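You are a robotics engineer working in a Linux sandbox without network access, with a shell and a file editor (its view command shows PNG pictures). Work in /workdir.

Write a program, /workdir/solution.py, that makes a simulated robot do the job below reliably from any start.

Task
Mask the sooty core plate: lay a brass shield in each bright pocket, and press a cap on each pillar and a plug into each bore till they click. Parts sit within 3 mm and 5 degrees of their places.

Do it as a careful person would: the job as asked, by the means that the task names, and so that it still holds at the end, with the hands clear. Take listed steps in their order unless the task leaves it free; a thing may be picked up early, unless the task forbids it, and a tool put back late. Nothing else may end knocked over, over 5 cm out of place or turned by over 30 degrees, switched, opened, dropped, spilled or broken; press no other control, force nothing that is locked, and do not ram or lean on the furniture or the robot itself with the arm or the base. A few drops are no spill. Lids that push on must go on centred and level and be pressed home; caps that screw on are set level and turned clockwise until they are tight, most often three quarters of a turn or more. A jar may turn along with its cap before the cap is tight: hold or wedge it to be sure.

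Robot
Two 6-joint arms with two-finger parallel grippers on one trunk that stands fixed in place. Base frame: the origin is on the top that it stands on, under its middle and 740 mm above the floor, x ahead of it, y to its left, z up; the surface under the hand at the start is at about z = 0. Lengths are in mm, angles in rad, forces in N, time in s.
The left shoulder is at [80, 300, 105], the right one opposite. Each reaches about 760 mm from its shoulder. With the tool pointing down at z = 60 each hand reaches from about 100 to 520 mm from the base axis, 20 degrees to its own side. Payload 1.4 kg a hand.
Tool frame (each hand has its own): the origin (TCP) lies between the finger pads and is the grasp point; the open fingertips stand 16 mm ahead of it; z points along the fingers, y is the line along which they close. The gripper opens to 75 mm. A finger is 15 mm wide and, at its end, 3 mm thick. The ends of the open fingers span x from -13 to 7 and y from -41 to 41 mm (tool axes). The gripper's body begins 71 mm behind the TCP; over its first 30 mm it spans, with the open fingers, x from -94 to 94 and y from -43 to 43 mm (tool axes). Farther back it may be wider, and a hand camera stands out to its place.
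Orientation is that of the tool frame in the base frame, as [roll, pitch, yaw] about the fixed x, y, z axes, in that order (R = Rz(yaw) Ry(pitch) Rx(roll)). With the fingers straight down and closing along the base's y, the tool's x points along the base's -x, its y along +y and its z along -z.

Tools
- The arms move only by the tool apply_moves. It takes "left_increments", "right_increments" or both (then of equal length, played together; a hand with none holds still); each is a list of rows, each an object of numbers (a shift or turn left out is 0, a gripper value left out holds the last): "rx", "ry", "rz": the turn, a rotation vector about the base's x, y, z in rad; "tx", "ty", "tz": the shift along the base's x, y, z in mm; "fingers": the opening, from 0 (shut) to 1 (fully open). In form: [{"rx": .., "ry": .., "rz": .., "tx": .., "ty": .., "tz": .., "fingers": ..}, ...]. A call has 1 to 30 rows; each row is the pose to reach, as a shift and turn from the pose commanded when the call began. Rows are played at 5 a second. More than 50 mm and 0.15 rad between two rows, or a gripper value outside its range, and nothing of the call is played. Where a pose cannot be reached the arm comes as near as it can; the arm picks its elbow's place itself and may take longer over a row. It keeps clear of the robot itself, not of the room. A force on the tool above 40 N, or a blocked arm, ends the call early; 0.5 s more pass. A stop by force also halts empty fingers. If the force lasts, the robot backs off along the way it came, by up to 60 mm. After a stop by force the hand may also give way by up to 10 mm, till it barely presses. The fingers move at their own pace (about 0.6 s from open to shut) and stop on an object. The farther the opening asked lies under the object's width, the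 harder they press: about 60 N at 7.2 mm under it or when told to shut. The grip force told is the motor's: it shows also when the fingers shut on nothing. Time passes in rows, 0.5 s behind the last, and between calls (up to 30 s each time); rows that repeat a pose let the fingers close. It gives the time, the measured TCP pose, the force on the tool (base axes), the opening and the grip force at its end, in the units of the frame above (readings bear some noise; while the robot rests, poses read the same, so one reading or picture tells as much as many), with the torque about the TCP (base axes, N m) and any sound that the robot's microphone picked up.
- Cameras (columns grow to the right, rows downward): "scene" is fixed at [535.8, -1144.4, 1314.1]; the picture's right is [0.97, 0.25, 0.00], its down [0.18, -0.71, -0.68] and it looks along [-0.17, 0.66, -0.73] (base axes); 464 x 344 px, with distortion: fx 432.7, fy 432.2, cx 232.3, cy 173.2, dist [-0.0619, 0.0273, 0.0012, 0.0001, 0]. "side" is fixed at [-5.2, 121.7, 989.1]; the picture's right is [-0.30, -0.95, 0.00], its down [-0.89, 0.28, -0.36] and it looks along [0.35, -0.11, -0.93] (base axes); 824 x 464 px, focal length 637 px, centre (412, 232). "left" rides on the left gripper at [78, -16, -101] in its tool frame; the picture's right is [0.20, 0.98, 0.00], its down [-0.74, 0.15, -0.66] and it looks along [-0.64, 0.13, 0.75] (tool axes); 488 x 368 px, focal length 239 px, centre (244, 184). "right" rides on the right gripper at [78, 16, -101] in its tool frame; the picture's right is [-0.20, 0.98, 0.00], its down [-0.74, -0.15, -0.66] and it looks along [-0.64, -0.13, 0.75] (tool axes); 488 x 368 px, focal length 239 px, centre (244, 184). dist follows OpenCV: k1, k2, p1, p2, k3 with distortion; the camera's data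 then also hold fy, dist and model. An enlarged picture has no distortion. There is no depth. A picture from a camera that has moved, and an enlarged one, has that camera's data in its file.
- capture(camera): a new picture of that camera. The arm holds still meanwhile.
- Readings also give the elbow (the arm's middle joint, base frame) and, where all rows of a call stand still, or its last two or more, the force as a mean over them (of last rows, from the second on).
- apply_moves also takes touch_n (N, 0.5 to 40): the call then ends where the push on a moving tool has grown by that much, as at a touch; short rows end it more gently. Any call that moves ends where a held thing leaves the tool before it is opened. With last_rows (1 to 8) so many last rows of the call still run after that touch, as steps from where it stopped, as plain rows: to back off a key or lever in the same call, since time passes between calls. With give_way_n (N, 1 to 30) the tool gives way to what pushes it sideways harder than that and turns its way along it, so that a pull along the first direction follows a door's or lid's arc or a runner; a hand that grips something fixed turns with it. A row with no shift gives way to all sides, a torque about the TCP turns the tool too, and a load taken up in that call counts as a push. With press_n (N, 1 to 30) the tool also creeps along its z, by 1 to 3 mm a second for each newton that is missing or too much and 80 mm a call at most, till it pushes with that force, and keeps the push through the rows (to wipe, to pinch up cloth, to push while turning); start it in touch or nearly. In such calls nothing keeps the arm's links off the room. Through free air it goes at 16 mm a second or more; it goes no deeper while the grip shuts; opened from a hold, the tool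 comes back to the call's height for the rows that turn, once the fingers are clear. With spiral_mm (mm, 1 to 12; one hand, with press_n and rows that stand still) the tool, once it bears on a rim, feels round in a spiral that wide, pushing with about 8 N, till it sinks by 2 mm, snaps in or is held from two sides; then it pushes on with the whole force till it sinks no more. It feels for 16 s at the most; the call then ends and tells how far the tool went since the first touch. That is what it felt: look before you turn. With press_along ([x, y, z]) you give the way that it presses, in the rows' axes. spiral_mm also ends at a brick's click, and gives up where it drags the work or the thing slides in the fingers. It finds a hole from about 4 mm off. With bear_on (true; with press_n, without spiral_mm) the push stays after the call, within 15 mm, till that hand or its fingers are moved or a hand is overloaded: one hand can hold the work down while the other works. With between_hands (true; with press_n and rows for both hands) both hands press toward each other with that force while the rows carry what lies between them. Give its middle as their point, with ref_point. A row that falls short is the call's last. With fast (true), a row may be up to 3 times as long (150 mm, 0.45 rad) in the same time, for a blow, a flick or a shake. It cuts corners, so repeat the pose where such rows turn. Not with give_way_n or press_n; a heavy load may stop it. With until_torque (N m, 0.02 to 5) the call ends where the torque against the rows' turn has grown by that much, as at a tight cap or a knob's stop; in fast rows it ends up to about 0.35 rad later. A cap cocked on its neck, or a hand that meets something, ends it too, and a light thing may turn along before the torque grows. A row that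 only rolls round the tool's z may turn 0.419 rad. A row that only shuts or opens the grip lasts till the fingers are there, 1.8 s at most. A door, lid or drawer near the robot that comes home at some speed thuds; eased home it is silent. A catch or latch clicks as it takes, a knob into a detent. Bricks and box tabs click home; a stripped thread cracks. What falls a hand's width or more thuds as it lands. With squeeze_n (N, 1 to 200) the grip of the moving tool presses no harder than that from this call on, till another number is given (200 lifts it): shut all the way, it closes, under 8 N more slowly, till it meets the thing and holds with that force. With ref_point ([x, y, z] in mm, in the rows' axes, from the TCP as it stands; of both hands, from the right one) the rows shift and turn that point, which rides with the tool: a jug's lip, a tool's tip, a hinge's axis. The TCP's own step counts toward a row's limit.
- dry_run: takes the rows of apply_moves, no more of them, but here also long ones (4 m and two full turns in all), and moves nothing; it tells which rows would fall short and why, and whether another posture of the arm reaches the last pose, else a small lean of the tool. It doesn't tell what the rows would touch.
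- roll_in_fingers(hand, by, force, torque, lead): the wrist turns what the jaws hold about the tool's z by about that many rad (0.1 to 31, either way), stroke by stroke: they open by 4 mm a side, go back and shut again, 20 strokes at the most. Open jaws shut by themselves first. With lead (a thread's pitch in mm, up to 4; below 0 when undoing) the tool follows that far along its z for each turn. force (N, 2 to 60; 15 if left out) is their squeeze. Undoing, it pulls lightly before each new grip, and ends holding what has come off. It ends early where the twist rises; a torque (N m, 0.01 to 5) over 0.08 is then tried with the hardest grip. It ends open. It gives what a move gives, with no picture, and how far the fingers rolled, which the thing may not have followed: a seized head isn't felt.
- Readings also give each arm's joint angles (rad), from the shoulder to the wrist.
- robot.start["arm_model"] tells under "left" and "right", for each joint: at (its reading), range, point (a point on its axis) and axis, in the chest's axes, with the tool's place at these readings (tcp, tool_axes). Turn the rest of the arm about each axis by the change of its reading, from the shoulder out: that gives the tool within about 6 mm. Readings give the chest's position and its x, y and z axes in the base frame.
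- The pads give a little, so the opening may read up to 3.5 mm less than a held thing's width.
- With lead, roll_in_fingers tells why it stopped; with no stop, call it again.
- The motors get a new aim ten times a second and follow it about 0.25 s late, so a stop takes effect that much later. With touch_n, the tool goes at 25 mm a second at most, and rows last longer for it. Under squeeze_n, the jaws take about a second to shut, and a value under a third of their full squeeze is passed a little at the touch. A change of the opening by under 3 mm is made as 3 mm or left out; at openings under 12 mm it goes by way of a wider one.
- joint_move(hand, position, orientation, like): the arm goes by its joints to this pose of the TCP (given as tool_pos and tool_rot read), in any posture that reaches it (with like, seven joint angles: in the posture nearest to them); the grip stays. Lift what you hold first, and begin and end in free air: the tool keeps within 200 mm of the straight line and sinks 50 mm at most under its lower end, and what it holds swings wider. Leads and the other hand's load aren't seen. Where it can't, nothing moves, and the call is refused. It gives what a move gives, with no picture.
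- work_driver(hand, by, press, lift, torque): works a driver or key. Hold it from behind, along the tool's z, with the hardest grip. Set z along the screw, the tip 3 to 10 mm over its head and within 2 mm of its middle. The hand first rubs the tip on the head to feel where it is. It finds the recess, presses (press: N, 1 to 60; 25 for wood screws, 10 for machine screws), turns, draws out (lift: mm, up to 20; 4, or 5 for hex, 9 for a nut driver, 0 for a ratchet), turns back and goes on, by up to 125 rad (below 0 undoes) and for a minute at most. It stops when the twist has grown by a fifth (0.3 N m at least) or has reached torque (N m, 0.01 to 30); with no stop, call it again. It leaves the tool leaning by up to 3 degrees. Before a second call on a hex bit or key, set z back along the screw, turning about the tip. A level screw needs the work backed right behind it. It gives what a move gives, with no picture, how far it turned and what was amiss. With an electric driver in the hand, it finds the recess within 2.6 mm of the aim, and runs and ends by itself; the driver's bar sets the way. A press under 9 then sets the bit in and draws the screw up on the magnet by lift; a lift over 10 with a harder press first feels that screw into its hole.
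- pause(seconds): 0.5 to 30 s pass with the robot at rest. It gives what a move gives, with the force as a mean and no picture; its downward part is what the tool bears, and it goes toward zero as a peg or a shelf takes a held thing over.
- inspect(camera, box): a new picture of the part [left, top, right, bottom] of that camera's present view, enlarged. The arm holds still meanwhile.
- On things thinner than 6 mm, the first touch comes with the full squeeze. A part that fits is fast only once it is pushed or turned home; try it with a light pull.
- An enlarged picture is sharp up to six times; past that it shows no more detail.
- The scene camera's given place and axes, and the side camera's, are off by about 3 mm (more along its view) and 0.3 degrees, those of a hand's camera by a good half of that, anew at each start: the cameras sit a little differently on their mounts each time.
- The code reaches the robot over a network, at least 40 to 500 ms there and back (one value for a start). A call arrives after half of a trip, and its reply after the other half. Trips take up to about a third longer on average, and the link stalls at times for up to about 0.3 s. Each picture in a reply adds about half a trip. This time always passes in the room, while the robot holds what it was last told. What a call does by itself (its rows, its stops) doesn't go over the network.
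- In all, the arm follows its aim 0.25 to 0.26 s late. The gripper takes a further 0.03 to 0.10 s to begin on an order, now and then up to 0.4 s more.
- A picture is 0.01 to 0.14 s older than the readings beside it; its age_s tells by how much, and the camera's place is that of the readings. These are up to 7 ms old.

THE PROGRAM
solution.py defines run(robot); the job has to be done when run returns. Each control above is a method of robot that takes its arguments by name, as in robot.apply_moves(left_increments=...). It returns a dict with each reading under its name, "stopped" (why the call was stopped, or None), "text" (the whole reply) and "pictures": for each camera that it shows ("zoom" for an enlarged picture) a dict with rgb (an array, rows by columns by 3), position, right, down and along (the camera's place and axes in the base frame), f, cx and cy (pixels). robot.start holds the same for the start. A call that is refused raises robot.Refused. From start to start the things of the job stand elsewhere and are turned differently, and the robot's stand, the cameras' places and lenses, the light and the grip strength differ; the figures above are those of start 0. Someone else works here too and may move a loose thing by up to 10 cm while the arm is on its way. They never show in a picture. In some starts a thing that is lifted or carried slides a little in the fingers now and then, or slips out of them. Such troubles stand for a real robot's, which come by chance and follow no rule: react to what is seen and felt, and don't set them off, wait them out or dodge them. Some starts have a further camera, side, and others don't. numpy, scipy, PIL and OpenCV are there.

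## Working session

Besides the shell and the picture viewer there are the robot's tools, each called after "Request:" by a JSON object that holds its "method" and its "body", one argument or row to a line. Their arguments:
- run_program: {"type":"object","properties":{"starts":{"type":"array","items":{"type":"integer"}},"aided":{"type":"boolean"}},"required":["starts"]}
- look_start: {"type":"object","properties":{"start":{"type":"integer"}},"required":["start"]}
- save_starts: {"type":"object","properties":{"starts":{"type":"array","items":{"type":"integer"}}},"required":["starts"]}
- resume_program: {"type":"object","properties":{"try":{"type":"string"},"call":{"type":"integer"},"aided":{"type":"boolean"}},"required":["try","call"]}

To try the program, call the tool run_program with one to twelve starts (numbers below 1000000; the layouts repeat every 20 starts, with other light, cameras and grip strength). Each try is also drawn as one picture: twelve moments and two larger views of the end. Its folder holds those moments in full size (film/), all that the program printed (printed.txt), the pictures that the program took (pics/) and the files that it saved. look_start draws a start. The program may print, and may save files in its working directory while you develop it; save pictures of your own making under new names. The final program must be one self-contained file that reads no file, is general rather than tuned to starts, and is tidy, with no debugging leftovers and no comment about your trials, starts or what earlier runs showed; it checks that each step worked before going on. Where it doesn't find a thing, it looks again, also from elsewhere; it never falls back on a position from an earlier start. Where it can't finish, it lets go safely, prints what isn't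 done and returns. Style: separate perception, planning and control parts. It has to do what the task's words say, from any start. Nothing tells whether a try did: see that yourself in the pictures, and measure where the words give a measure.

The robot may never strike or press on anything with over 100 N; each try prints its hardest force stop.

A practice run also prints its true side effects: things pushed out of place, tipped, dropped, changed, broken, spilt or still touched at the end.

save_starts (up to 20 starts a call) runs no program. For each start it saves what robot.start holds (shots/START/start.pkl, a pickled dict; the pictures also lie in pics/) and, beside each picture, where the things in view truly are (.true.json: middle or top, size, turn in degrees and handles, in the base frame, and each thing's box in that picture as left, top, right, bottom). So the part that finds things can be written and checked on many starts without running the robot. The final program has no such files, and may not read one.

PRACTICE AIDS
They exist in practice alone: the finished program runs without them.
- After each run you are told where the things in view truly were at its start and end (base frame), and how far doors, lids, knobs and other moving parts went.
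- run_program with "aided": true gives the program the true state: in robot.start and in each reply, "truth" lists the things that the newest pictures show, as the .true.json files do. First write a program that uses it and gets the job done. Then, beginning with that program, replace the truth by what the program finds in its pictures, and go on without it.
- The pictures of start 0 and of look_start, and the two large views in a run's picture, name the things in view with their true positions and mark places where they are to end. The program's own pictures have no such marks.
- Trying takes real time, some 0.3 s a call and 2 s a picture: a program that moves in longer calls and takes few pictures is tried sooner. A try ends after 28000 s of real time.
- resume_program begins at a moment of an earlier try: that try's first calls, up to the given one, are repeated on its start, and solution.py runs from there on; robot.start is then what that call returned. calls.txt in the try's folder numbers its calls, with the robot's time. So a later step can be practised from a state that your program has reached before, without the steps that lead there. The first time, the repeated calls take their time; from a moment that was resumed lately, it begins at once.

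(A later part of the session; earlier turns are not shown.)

```bash
cd /workdir; ls -la . src runs; wc -l src/*.py; cat src/00_head.py src/10_geometry.py
```

```text
.:
total 232
drwxr-xr-x  8 agent agent   4096 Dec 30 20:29 .
drwxr-xr-x 22 root  root    4096 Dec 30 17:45 ..
-rw-r--r--  1 agent agent   2368 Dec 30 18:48 ba.py
-rw-r--r--  1 agent agent   1146 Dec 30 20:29 cal_test.py
-rw-r--r--  1 agent agent    852 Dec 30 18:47 dev.py
-rw-r--r--  1 agent agent    730 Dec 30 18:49 err.py
-rw-r--r--  1 agent agent   2837 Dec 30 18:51 err2.py
-rw-r--r--  1 agent agent   1665 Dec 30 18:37 explore_head.py
-rw-r--r--  1 agent agent   4292 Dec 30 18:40 head.py
-rw-r--r--  1 agent agent   1503 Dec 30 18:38 kin0.py
-rw-r--r--  1 agent agent   2270 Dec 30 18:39 kin1.py
-rw-r--r--  1 agent agent  26585 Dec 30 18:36 layouts.txt
-rw-r--r--  1 agent agent   1646 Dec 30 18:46 loc0.py
-rw-r--r--  1 agent agent 104668 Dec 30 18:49 loc1.pkl
-rw-r--r--  1 agent agent   1724 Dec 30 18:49 loc1.py
-rw-r--r--  1 agent agent    795 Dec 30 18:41 mont.py
-rw-r--r--  1 agent agent   1470 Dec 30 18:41 ortho.py
drwxr-xr-x  2 agent agent   4096 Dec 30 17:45 pics
-rw-r--r--  1 agent agent   1000 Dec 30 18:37 rect.py
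drwxr-xr-x  7 agent agent   4096 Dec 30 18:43 runs
drwxr-xr-x 22 agent agent   4096 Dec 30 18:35 shots
-rw-r--r--  1 agent agent   5583 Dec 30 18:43 solution.py
drwxr-xr-x  2 agent agent   4096 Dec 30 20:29 src
drwxr-xr-x  3 agent agent   4096 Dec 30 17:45 start0
drwxr-xr-x  2 agent agent   4096 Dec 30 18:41 v

runs:
total 28
drwxr-xr-x 7 agent agent 4096 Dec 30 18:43 .
drwxr-xr-x 8 agent agent 4096 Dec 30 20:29 ..
drwxr-xr-x 4 agent agent 4096 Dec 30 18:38 002_start0
drwxr-xr-x 4 agent agent 4096 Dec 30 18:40 003_start1
drwxr-xr-x 4 agent agent 4096 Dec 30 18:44 004_start0
drwxr-xr-x 4 agent agent 4096 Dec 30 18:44 004_start18
drwxr-xr-x 4 agent agent 4096 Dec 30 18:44 004_start5

src:
total 48
drwxr-xr-x 2 agent agent 4096 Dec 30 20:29 .
drwxr-xr-x 8 agent agent 4096 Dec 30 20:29 ..
-rw-r--r-- 1 agent agent  259 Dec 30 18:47 00_head.py
-rw-r--r-- 1 agent agent 5374 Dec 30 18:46 10_geometry.py
-rw-r--r-- 1 agent agent 3650 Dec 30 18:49 20_shapes.py
-rw-r--r-- 1 agent agent 6391 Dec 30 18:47 30_edges.py
-rw-r--r-- 1 agent agent 6171 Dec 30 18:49 40_fixture.py
-rw-r--r-- 1 agent agent 5240 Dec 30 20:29 50_calibration.py
    8 src/00_head.py
  143 src/10_geometry.py
   77 src/20_shapes.py
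  137 src/30_edges.py
  108 src/40_fixture.py
  112 src/50_calibration.py
  585 total
"""Mask the sooty core plate: shields into the pockets, plugs into the bores, caps onto the pillars."""

from dataclasses import dataclass, field

import cv2
import numpy as np
from scipy.spatial import ConvexHull
from scipy.spatial.transform import Rotation
# ----------------------------------------------------------------------------
# Geometry helpers and the arm's kinematics (mm, rad; poses are 4 x 4 matrices)
# ----------------------------------------------------------------------------

UP = np.array([0.0, 0.0, 1.0])
SIDE = {"left": 1.0, "right": -1.0}
JOINT_LOW = np.array([-2.583, -1.536, 0.035, -1.536, 0.035, -2.059])
JOINT_HIGH = np.array([3.019, 2.059, 3.054, 1.536, 3.107, 2.059])
UPPER_ARM, FOREARM, WRIST = 264.0, np.array([245.0, 0.0, 60.0]), 74.0
FLANGE_TO_TCP = np.array([166.3, 0.0, -44.0])
FLANGE_AXES = np.array([[0.0, 0.0, 1.0], [0.0, 1.0, 0.0], [-1.0, 0.0, 0.0]])
TOOL_DOWN = np.diag([-1.0, 1.0, -1.0])


def unit(v):
    return v / np.maximum(np.linalg.norm(v, axis=-1, keepdims=True), 1e-9)


def rot(axis, angle):
    """Rotations about coordinate axis 0, 1 or 2 by any array of angles."""
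    angle = np.asarray(angle, float)
    i, j = (axis + 1) % 3, (axis + 2) % 3
    matrix = np.zeros(angle.shape + (3, 3))
    matrix[..., axis, axis] = 1.0
    matrix[..., i, i] = matrix[..., j, j] = np.cos(angle)
    matrix[..., j, i] = np.sin(angle)
    matrix[..., i, j] = -np.sin(angle)
    return matrix


def turn(vector):
    return cv2.Rodrigues(np.asarray(vector, float))[0]


def turn_vector(matrix):
    return Rotation.from_matrix(matrix).as_rotvec()


def pose(axes, origin):
    axes, origin = np.asarray(axes, float), np.asarray(origin, float)
    matrix = np.zeros(np.broadcast_shapes(axes.shape[:-2], origin.shape[:-1]) + (4, 4))
    matrix[..., :3, :3], matrix[..., :3, 3], matrix[..., 3, 3] = axes, origin, 1.0
    return matrix


def inverse(matrix):
    axes = np.swapaxes(matrix[..., :3, :3], -1, -2)
    return pose(axes, -apply_axes(axes, matrix[..., :3, 3]))


def apply_axes(axes, vector):
    return (axes @ np.asarray(vector, float)[..., None])[..., 0]


def carry(matrix, points):
    """Points (n x 3) moved by one pose or by a stack of poses."""
    return points @ np.swapaxes(matrix[..., :3, :3], -1, -2) + matrix[..., None, :3, 3]


def shifted(matrix, shift):
    return pose(matrix[..., :3, :3], matrix[..., :3, 3] + shift)


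def nudged(matrix, step):
    """The pose shifted by step[:3] and turned about its origin by step[3:]."""
    return pose(turn(step[3:]) @ matrix[:3, :3], matrix[:3, 3] + step[:3])


def difference(goal, start):
    """The step for which nudged(start, step) is the goal."""
    return np.concatenate([goal[:3, 3] - start[:3, 3], turn_vector(goal[:3, :3] @ start[:3, :3].T)])


def angle_between(a, b):
    return np.arccos(np.clip(np.sum(unit(a) * unit(b), -1), -1.0, 1.0))


def wrapped(angle, period=2 * np.pi):
    return (angle + period / 2) % period - period / 2


def tool_axes(heading, lean):
    """Fingers down, camera behind; a positive lean points them toward the heading."""
    return rot(2, heading) @ rot(1, -np.asarray(lean, float)) @ TOOL_DOWN


def shoulder(hand):
    return np.array([60.0, 300.0 * SIDE[hand], 105.0])


def chain(hand, q):
    """Tool pose, points on the joint axes and these axes, for joint angles (... x 6)."""
    side, q = SIDE[hand], np.asarray(q, float)
    steps = (
        (2, -side, 0.0, (20.0, 0.0, 0.0)),
        (1, 1.0, 0.0, (0.0, 0.0, UPPER_ARM)),
        (1, 1.0, np.pi / 2, FOREARM),
        (1, 1.0, 0.0, (WRIST, 0.0, 0.0)),
        (2, side, np.pi / 2, (0.0, 0.0, 0.0)),
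        (0, -side, 0.0, FLANGE_TO_TCP),
    )
    axes, point = np.eye(3), shoulder(hand) + np.zeros(q.shape[:-1] + (3,))
    points, directions = [], []
    for i, (axis, sense, zero, link) in enumerate(steps):
        axes = axes @ rot(axis, sense * (q[..., i] - zero))
        points.append(point)
        directions.append(sense * axes[..., axis])
        point = point + apply_axes(axes, link)
    return pose(axes @ FLANGE_AXES, point), np.stack(points, -2), np.stack(directions, -2)


def forward(hand, q):
    return chain(hand, q)[0]


def jacobian(hand, q):
    tool, points, axes = chain(hand, q)
    return np.concatenate([np.cross(axes, tool[:3, 3] - points), axes], 1).T


def joints_for(hand, tool):
    """Joint angles (elbow up) for tool poses; not a number where the arm is too short."""
    side, axes = SIDE[hand], tool[..., :3, :3]
    wrist = tool[..., :3, 3] - apply_axes(axes @ FLANGE_AXES.T, FLANGE_TO_TCP) - shoulder(hand)
    bearing = np.arctan2(wrist[..., 1], wrist[..., 0])
    local = rot(2, -bearing) @ axes @ FLANGE_AXES.T
    swing = np.arcsin(np.clip(local[..., 1, 0], -1.0, 1.0))
    pitch = np.arctan2(-local[..., 2, 0], local[..., 0, 0])
    rest = rot(2, -swing) @ rot(1, -pitch) @ local
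    roll = np.arctan2(rest[..., 2, 1], rest[..., 1, 1])
    out = np.hypot(wrist[..., 0], wrist[..., 1]) - 20.0 - WRIST * np.cos(pitch)
    high = wrist[..., 2] + WRIST * np.sin(pitch)
    span = np.hypot(out, high)
    cosine = (span**2 + UPPER_ARM**2 - FOREARM @ FOREARM) / (2 * span * UPPER_ARM)
    upper = np.arctan2(out, high) - np.arccos(np.where(abs(cosine) < 0.995, cosine, np.nan))
    fore = np.arctan2(UPPER_ARM * np.cos(upper) - high, out - UPPER_ARM * np.sin(upper))
    fore = fore + np.arctan2(FOREARM[2], FOREARM[0])
    return np.stack([-side * bearing, upper, fore - upper + np.pi / 2, pitch - fore,
                     side * swing + np.pi / 2, -side * roll], -1)


def joint_margin(q):
    return np.nan_to_num(np.minimum(q - JOINT_LOW, JOINT_HIGH - q).min(-1), nan=-1.0)
```

```bash
cd /workdir; cat src/20_shapes.py src/30_edges.py
```

```text
# ----------------------------------------------------------------------------
# Shapes of the hand, the fixture and the parts.  The work frame lies on the
# table under the plate's middle, x across the plate, y along it, z up.
# ----------------------------------------------------------------------------


class Convex:
    """A convex solid, kept as its corners and its face planes."""

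    def __init__(self, corners, planes=None):
        self.corners = np.asarray(corners, float)
        if planes is None:
            planes = np.unique(ConvexHull(self.corners).equations.round(5), axis=0)
        self.planes = planes

    def moved(self, matrix):
        normals = self.planes[:, :3] @ matrix[:3, :3].T
        planes = np.column_stack([normals, self.planes[:, 3] - normals @ matrix[:3, 3]])
        return Convex(carry(matrix, self.corners), planes)

    def hides(self, eye, points, margin=0.0):
        """Which points the solid, grown by the margin, hides from the eye."""
        start = self.planes[:, :3] @ eye + self.planes[:, 3] - margin
        rate = (points - eye) @ self.planes[:, :3].T
        share = -start / np.where(abs(rate) < 1e-9, 1e-9, rate)
        enter = np.where(rate <= -1e-9, share, 0.0).max(1)
        leave = np.where(rate > -1e-9, share, 1.0).min(1)
        return np.maximum(enter, 0.0) < np.minimum(leave, 1.0)


def circle(radius, height, centre=(0.0, 0.0), count=36):
    angles = np.arange(count) * 2 * np.pi / count
    return np.column_stack([centre[0] + radius * np.cos(angles), centre[1] + radius * np.sin(angles),
                            np.full(count, float(height))])


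def rectangle(half, height, centre=(0.0, 0.0)):
    signs = np.array([[1, 1], [-1, 1], [-1, -1], [1, -1]], float)
    return np.column_stack([signs * half + centre, np.full(4, float(height))])


def turned(profile, centre=(0.0, 0.0), count=36):
    return Convex(np.vstack([circle(r, z, centre, count) for r, z in profile]))


def block(half, low, high, centre=(0.0, 0.0)):
    return Convex(np.vstack([rectangle(half, low, centre), rectangle(half, high, centre)]))


BOARD_HALF, BOARD_TOP = np.array([130.0, 330.0]), 12.0
PLATE_HALF, PLATE_TOP = np.array([70.0, 105.0]), 36.0
PILLAR_TOP, PILLAR_CHAMFER = 66.3, 1.9
POCKET_FLOOR = 30.0
RING_TOP = 22.0
RINGS = ((-60.0, 270.0, 10.4, 14.4), (80.0, -275.0, 10.4, 14.4),
         (5.0, -190.0, 6.9, 10.9), (-70.0, -275.0, 6.9, 10.9))
PILLARS = ((48.0, 80.0, 8.0), (-48.0, 80.0, 8.0), (-48.0, -80.0, 8.0), (48.0, -80.0, 11.0))
BORES = ((50.0, 0.0, 6.0), (-50.0, 0.0, 6.0), (0.0, 80.0, 9.5), (0.0, -80.0, 9.5))
ROUND_POCKET = (0.0, -28.0, 20.5)
OBLONG_POCKET = (0.0, 28.0, np.array([25.5, 16.5]))

BOARD = Convex(np.vstack([rectangle(BOARD_HALF - inset, z) for inset, z in
                          ((2.5, 1.0), (0.7, 1.8), (0, 3.5), (0, 10.0), (0.7, 11.7), (2.5, 12.5))]))
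PLATE = block(PLATE_HALF, BOARD_TOP + 0.9, PLATE_TOP)
PILLAR_SOLIDS = [turned([(r, PLATE_TOP), (r, PILLAR_TOP)], (x, y), 12) for x, y, r in PILLARS]

# Cuts through one finger: z, least x, greatest x and thickness, in the tool frame.
FINGER_CUTS = ((16, -4, 6, 3), (0, -19, 7, 6), (-20, -38, 8, 11), (-35, -55, 9, 17),
               (-50, -93, 9, 25), (-66, -94, 9, 27))
FINGERS = [Convex([(x, sense * y, z) for z, back, front, thick in FINGER_CUTS
                   for x in (back, front) for y in (0, thick)]) for sense in (1, -1)]
PALM = block((52.0, 45.0), -86.0, -64.0, (-43.0, 0.0))


def hand_solids(tool, gap):
    slides = [tool @ pose(np.eye(3), (0.0, sense * gap / 2, 0.0)) for sense in (1, -1)]
    return [finger.moved(slide) for finger, slide in zip(FINGERS, slides)] + [PALM.moved(tool)]
# ----------------------------------------------------------------------------
# Perception: fitting the edges of a known shape to pictures
# ----------------------------------------------------------------------------


class Picture:
    """One picture with its lens; the camera's pose is kept apart, as it has to be found."""

    def __init__(self, data):
        self.rgb = np.ascontiguousarray(data["rgb"][..., :3], np.float32)
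        self.f = float(data["f"])
        self.centre = np.array([data["cx"], data["cy"]], float) - 0.5
        self.size = np.array(self.rgb.shape[1::-1], float)
        left, _, right = np.linalg.svd(np.stack([data["right"], data["down"], data["along"]], 1))
        self.told_pose = pose(left @ right, data["position"])

    def project(self, camera, points):
        local = (points - camera[:3, 3]) @ camera[:3, :3]
        return self.f * local[..., :2] / np.maximum(local[..., 2:], 1e-3) + self.centre

    def rays(self, camera, pixels):
        flat = (np.asarray(pixels, float) - self.centre) / self.f
        return np.concatenate([flat, np.ones(flat.shape[:-1] + (1,))], -1) @ camera[:3, :3].T

    def contains(self, pixels, border=0.0):
        return np.all((pixels >= border) & (pixels <= self.size - 1 - border), -1)

    def colours_at(self, pixels):
        pixels = np.clip(pixels, -9.0, 9999.0).astype(np.float32)
        return cv2.remap(self.rgb, pixels[..., 0], pixels[..., 1], cv2.INTER_LINEAR,
                         borderMode=cv2.BORDER_REPLICATE)


@dataclass
class Edges:
    """Points on edges.  The colour mix `rise` grows from an edge's left to its right side."""

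    points: np.ndarray
    tangents: np.ndarray
    rise: np.ndarray
    group: np.ndarray

    def __getitem__(self, keep):
        return Edges(self.points[keep], self.tangents[keep], self.rise[keep], self.group[keep])

    def __len__(self):
        return len(self.points)

    @staticmethod
    def joined(pieces):
        names = ("points", "tangents", "rise", "group")
        return Edges(*(np.concatenate([getattr(piece, name) for piece in pieces]) for name in names))

    def unhidden(self, eye, solids, margin):
        keep = np.ones(len(self), bool)
        for solid in solids:
            keep &= ~solid.hides(eye, self.points, margin)
        return self[keep]


def loop_edges(corners, spacing, rise, group=0):
    """Points along a closed line that runs counter-clockwise as the camera sees it."""
    sides = np.roll(corners, -1, 0) - corners
    ends = np.cumsum(np.linalg.norm(sides, axis=1))
    count = max(int(ends[-1] / spacing), 8)
    way = (np.arange(count) + 0.5) * ends[-1] / count
    index = np.searchsorted(ends, way)
    tangents = unit(sides)[index]
    points = corners[index] + sides[index] - tangents * (ends[index] - way)[:, None]
    return Edges(points, tangents, np.tile(np.asarray(rise, float), (count, 1)), np.full(count, group))


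def outline_edges(solid, eye, spacing, rise, group=0):
    """The outline of a convex solid as seen from the eye."""
    towards = solid.corners - eye
    ahead = unit(unit(towards).mean(0))
    if (towards @ ahead).min() < 1.0:
        ahead = -UP
    across = unit(np.cross(ahead, (0.37, 0.61, 0.23)))
    flat = towards @ np.column_stack([across, np.cross(across, ahead)]) / (towards @ ahead)[:, None]
    order = cv2.convexHull((1000 * flat).astype(np.float32), returnPoints=False)[:, 0]
    return loop_edges(solid.corners[order], spacing, rise, group)


def edge_normals(picture, camera, edges):
    pixels = picture.project(camera, edges.points)
    along = unit(picture.project(camera, edges.points + 0.1 * edges.tangents) - pixels)
    return pixels, np.column_stack([-along[:, 1], along[:, 0]])


def edge_strengths(picture, pixels, normals, rise, reach):
    """The signed contrast across each edge, for every shift from -reach to reach pixels."""
    offsets = np.arange(-reach - 1, reach + 2)
    line = pixels[:, None] + offsets[None, :, None] * normals[:, None]
    aside = np.column_stack([normals[:, 1], -normals[:, 0]])[:, None]
    colours = sum(picture.colours_at(line + k * aside) for k in (-1, 0, 1)) / 3
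    value = np.einsum("nkc,nc->nk", colours, rise)
    slope = (value[:, 2:] - value[:, :-2]) * picture.contains(line[:, 1:-1], 1.0)
    light = colours.mean(2)
    return slope, slope / ((light[:, 2:] + light[:, :-2]) / 2 + 25.0)


def match_edges(picture, camera, edges, reach):
    """For each edge point in view: how far off its edge lies (pixels) and how clear it is."""
    pixels, normals = edge_normals(picture, camera, edges)
    seen = picture.contains(pixels, 3.0)
    edges, pixels, normals = edges[seen], pixels[seen], normals[seen]
    if not len(edges):
        return edges, normals, np.zeros(0), np.zeros(0)
    slope, contrast = edge_strengths(picture, pixels, normals, edges.rise, reach + 1)
    before, middle, after = slope[:, :-2], slope[:, 1:-1], slope[:, 2:]
    clear = np.where((middle >= before) & (middle > after), np.clip(contrast[:, 1:-1], 0, 0.6), 0.0)
    offsets = np.arange(-reach, reach + 1)
    best = np.argmax(np.sqrt(clear) * np.exp(-0.5 * (offsets / reach) ** 2), 1)
    rows = np.arange(len(best))
    bend = np.minimum(before + after - 2 * middle, -1e-6)[rows, best]
    fine = np.clip(0.5 * (before - after)[rows, best] / bend, -0.5, 0.5)
    return edges, normals, offsets[best] + fine, np.clip((clear[rows, best] - 0.04) / 0.12, 0.0, 1.0)


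def point_rates(picture, camera, points, normals):
    """How far (pixels) an edge moves along its normal for each mm that its point moves."""
    local = (points - camera[:3, 3]) @ camera[:3, :3]
    inward = -np.sum(normals * local[:, :2], 1) / local[:, 2]
    return np.column_stack([normals, inward]) @ camera[:3, :3].T * (picture.f / local[:, 2:])


def robust_step(rates, misses, clear, groups, tolerance, prior, pull):
    """A least-squares step that ignores stray edges; one group counts as a few points at most."""
    weights, step = clear, np.zeros(rates.shape[1])
    crowd = 1.0 + np.bincount(groups, clear)[groups] / 12.0
    for _ in range(4):
        weights = clear / (1.0 + ((misses - rates @ step) / tolerance) ** 2) ** 2
        weighted = rates.T * (weights / crowd / tolerance**2)
        information = weighted @ rates
        step = np.linalg.solve(information + prior, weighted @ misses + prior @ pull)
    return step, information, weights
```

```bash
cd /workdir; cat src/40_fixture.py src/50_calibration.py
```

```text
# ----------------------------------------------------------------------------
# Perception: where a hand's camera is, from the board and the plate
# ----------------------------------------------------------------------------

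BRIGHTER = np.full(3, 1 / 3)
WARMER = np.array([0.7, 0.0, -0.7])


def rim_edges(corners, eye, spacing, group, depth, focal):
    """The rim of a hollow, with the width (pixels) of the wall seen under each point."""
    edges = loop_edges(corners, spacing, BRIGHTER, group)
    sight = edges.points - eye
    outward = np.cross(edges.tangents, UP)
    return edges, focal * depth * np.sum(outward * sight, 1) / np.sum(sight**2, 1)


def fixture_edges(eye, focal, filled, with_board=True):
    """The edges of the plate (and board) that show from the eye; filled places are left out."""
    pieces = [outline_edges(PLATE, eye, 4.0, BRIGHTER, 0)]
    top, wall = rim_edges(rectangle(PLATE_HALF, PLATE_TOP), eye, 4.0, 4, PLATE_TOP - BOARD_TOP, focal)
    top.rise[:] = -0.6 * BRIGHTER - WARMER
    pieces.append(top[wall < -4.0])
    for edges in pieces:
        edges.group += np.round(np.arctan2(edges.tangents[:, 1], edges.tangents[:, 0]) * 2 / np.pi).astype(int) % 4
    for i, (x, y, radius) in enumerate(BORES):
        if (x, y) not in filled:
            pieces.append(loop_edges(circle(radius, PLATE_TOP, (x, y)), 2.0, BRIGHTER, 8 + i))
    for i, (x, y, size) in enumerate((ROUND_POCKET, OBLONG_POCKET)):
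        if (x, y) not in filled:
            corners = (rectangle if i else circle)(size, PLATE_TOP, (x, y))
            rim, wall = rim_edges(corners, eye, 3.0, 12 + i, PLATE_TOP - POCKET_FLOOR, focal)
            sunk = (PLATE_TOP - POCKET_FLOOR) * UP + 0.55 * np.cross(rim.tangents, UP)
            floor = Edges(rim.points - (wall > 0)[:, None] * sunk, rim.tangents, -rim.rise, rim.group)
            pieces += [rim[wall > 4.0], floor[(wall < 0.0) | (wall > 3.0)]]
    edges = Edges.joined(pieces)
    if with_board:
        pieces = [outline_edges(BOARD, eye, 7.0, WARMER, 14)]
        heading = np.arctan2(pieces[0].tangents[:, 1], pieces[0].tangents[:, 0])
        pieces[0].group += np.round(heading * 2 / np.pi).astype(int) % 4
        for i, (x, y, inner, outer) in enumerate(RINGS):
            rim, wall = rim_edges(circle(inner, RING_TOP, (x, y)), eye, 2.5, 18 + i, 10.0, focal)
            brim, side = rim_edges(circle(outer, RING_TOP, (x, y)), eye, 2.5, 18 + i, 10.0, focal)
            brim.rise *= -1
            pieces += [rim[wall > 2.0], brim[side < -2.0]]
        edges = Edges.joined([edges, Edges.joined(pieces).unhidden(eye, [PLATE], 3.0)])
    tops = [loop_edges(circle(r - PILLAR_CHAMFER, PILLAR_TOP, (x, y)), 2.0, -BRIGHTER, 22 + i)
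            for i, (x, y, r) in enumerate(PILLARS) if (x, y) not in filled]
    edges = Edges.joined([edges.unhidden(eye, PILLAR_SOLIDS, 2.0)] + tops)
    return edges[abs(edges.tangents[:, 2]) < 0.5]


def best_camera_turn(picture, camera, edges, reach):
    """The small turn of the camera under which the most edges fall on edges of the picture."""
    pixels, normals = edge_normals(picture, camera, edges)
    seen = picture.contains(pixels, 3.0)
    if seen.sum() < 15:
        return camera
    edges, pixels, normals = edges[seen], pixels[seen], normals[seen]
    span = 2 * reach + 4
    contrast = edge_strengths(picture, pixels, normals, edges.rise, span)[1]
    contrast = cv2.dilate(np.clip(contrast, 0.0, 0.3).astype(np.float32), np.ones((1, 3)))
    contrast = cv2.blur(contrast, (3, 1)) / np.sqrt(1.0 + np.bincount(edges.group)[edges.group] / 12.0)[:, None]
    rates = np.cross(point_rates(picture, camera, edges.points, normals), edges.points - camera[:3, 3])
    grid = np.arange(-reach, reach + 1, 2.0 + reach // 20) / picture.f
    turns = np.stack(np.meshgrid(grid, grid, grid[len(grid) // 2 % 2::2]), -1).reshape(-1, 3) @ camera[:3, :3].T
    index = np.clip(np.rint(turns @ rates.T).astype(np.int32) + span, 0, 2 * span)
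    scores = contrast[np.arange(len(edges)), index].sum(1)
    scores *= 1.0 - 0.05 * np.sum(turns**2, 1) * (picture.f / reach) ** 2
    return nudged(camera, np.concatenate([np.zeros(3), turns[np.argmax(scores)]]))


@dataclass
class CameraFit:
    camera: np.ndarray
    information: np.ndarray
    matched: float
    share: float


def fit_camera(pictures, guess, doubt, solids, filled=(), with_board=True, reach=12):
    """Refine the camera's pose; `doubt` is the covariance of the guess, `solids` hide edges."""
    prior = np.linalg.inv(doubt)

    def visible(camera, picture, margin):
        edges = fixture_edges(camera[:3, 3], picture.f, filled, with_board)
        ahead = (edges.points - camera[:3, 3]) @ camera[:3, 2] > 30.0
        edges = edges[ahead & picture.contains(picture.project(camera, edges.points), -margin)]
        return edges.unhidden(camera[:3, 3], solids(camera), 2.5)

    camera = best_camera_turn(pictures[0], guess, visible(guess, pictures[0], 0), reach)
    information, weights, views = np.zeros((6, 6)), np.zeros(1), []
    for stage, (span, tolerance) in enumerate(((8, 3.0), (6, 2.0), (4, 1.2), (3, 0.8), (3, 0.6), (3, 0.6))):
        if stage % 2 == 0:
            views = [(picture, visible(camera, picture, 8)) for picture in pictures[:1 if stage < 2 else None]]
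        rows = []
        for picture, edges in views:
            scale = np.sqrt(picture.f / pictures[0].f)
            edges, normals, misses, clear = match_edges(picture, camera, edges, int(span * scale))
            rates = point_rates(picture, camera, edges.points, normals)
            rates = np.column_stack([-rates, np.cross(rates, edges.points - camera[:3, 3])])
            rows.append((rates / scale, misses / scale, clear, edges.group))
        rates, misses, clear, groups = (np.concatenate(column) for column in zip(*rows))
        if len(misses) < 10:
            return CameraFit(guess, np.zeros((6, 6)), 0.0, 0.0)
        step, information, weights = robust_step(rates, misses, clear, groups, tolerance, prior,
                                                 difference(guess, camera))
        camera = nudged(camera, step)
    return CameraFit(camera, information, weights.sum(), weights.mean())
# ----------------------------------------------------------------------------
# Perception: where a hand truly is, learnt from what its camera sees
# ----------------------------------------------------------------------------


def gravity_torques(hand, q):
    """The torque (N m) that the arm's own weight puts on each joint, roughly."""
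    tool, points, axes = chain(hand, q)
    weights = np.array([0.0, 1.2, 1.0, 0.45, 0.4, 0.7]) * 9.81e-3
    middles = np.vstack([(points[:4] + points[1:5]) / 2, points[4] + 20 * tool[:3, 2],
                         points[4] + 75 * tool[:3, 2] + 4 * tool[:3, 0]])
    levers = np.cumsum((weights[:, None] * middles)[::-1], 0)[::-1]
    levers -= np.cumsum(weights[::-1])[::-1, None] * points
    return np.sum(axes * np.cross(levers, -UP), 1)


@dataclass
class Sighting:
    q: np.ndarray
    play: np.ndarray
    camera: np.ndarray
    weight: np.ndarray


class Calibration:
    """Maps one arm's joint readings to its true pose in the work frame.

    The unknowns are the base's pose, the joints' zero errors, their sag, their play under
    motion and under weight, and the camera's seat on the hand.
    """

    BASE, ZERO, SAG, PLAY, DROP, SEAT = (slice(6 * i, 6 * i + 6) for i in range(6))
    EXPECTED = np.concatenate([
        np.zeros(12), np.array([0, 0.45, 0.05, 5, 4.5, 0]) * 1e-3,
        np.array([-2.3, -0.3, -0.3, -0.6, -1, -0.8]) * 1e-3,
        np.array([0, 0, 0, 1.4, 1, 0]) * 1e-3, np.zeros(6)])
    SPREAD = np.concatenate([
        (30, 30, 5, 0.013, 0.013, 0.08), (0.01, 0.012, 0.012, 0.03, 0.035, 0.055),
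        np.array([1e-3, 0.3, 0.3, 2, 2, 1e-3]) * 1e-3, np.full(6, 5e-4),
        np.array([1e-3, 1e-3, 1e-3, 1.2, 0.5, 1e-3]) * 1e-3, (1.2, 1.2, 1.2, 0.0025, 0.0025, 0.0025)])
    JITTER = np.array([1.2, 0.6, 0.4, 1.0, 1.0, 0.8]) * 1e-3

    def __init__(self, hand, seat, base):
        self.hand, self.told_seat, self.told_base = hand, seat, base
        self.values, self.covariance = self.EXPECTED.copy(), np.diag(self.SPREAD**2)
        self.sightings = []

    @property
    def base(self):
        """The pose of the robot's base frame in the work frame."""
        return nudged(self.told_base, self.values[self.BASE])

    @property
    def seat(self):
        return nudged(self.told_seat, self.values[self.SEAT])

    def slack_terms(self, q, play):
        load = gravity_torques(self.hand, q)
        return np.hstack([np.diag(term) for term in (np.ones(6), load, play, np.tanh(load / 0.05))])

    def true_joints(self, q, play):
        return q + self.slack_terms(q, play) @ self.values[6:30]

    def tool(self, q, play):
        return self.base @ forward(self.hand, self.true_joints(q, play))

    def readings_for(self, tool, play):
        """The joint readings at which the tool truly stands at the given pose."""
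        true = joints_for(self.hand, inverse(self.base) @ tool)
        q = true - self.values[self.ZERO]
        for _ in range(2):
            q = q + true - self.true_joints(q, play)
        return q

    def rough_readings(self, tools):
        """As readings_for, less exactly, for a stack of poses."""
        typical = self.values[self.ZERO] + self.values[self.SAG] * (0, 7.5, 5.2, 0.2, 0, 0)
        return joints_for(self.hand, inverse(self.base) @ tools) - typical

    def linearised(self, q, play):
        """The camera's pose, its rates by the unknowns and the covariance of its jitter."""
        base = self.base
        tool, points, axes = chain(self.hand, self.true_joints(q, play))
        camera = base @ tool @ self.seat
        eye, points, axes = camera[:3, 3], carry(base, points), axes @ base[:3, :3].T
        joints = np.concatenate([np.cross(axes, eye - points), axes], 1).T
        by_base = np.eye(6)
        by_base[:3, 3:] = np.cross(np.eye(3), eye - base[:3, 3]).T
        by_seat = np.kron(np.eye(2), (base @ tool)[:3, :3])
        rates = np.hstack([by_base, joints @ self.slack_terms(q, play), by_seat])
        return camera, rates, (joints * self.JITTER**2) @ joints.T

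    def expected_camera(self, q, play):
        camera, rates, jitter = self.linearised(q, play)
        return camera, rates @ self.covariance @ rates.T + jitter

    def learn(self, q, play, fit):
        noise = np.linalg.inv(fit.information + np.diag([1e-4] * 3 + [1.0] * 3))
        noise += self.linearised(q, play)[2] + np.diag([0.1] * 3 + [4e-4] * 3) ** 2
        self.sightings.append(Sighting(q, play, fit.camera, np.linalg.inv(noise)))
        for _ in range(3 if len(self.sightings) < 6 else 1):
            information = np.diag(self.SPREAD**-2.0)
            pull = information @ (self.EXPECTED - self.values)
            for sighting in self.sightings[:12] + self.sightings[12:][-48:]:
                camera, rates, _ = self.linearised(sighting.q, sighting.play)
                miss = difference(sighting.camera, camera)
                misfit = miss @ sighting.weight @ miss if len(self.sightings) > 6 else 0.0
                weighted = rates.T @ sighting.weight / max(1.0, misfit / 15.0)
                information += weighted @ rates
                pull += weighted @ miss
            self.covariance = np.linalg.inv(information)
            self.values = self.values + self.covariance @ pull
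```

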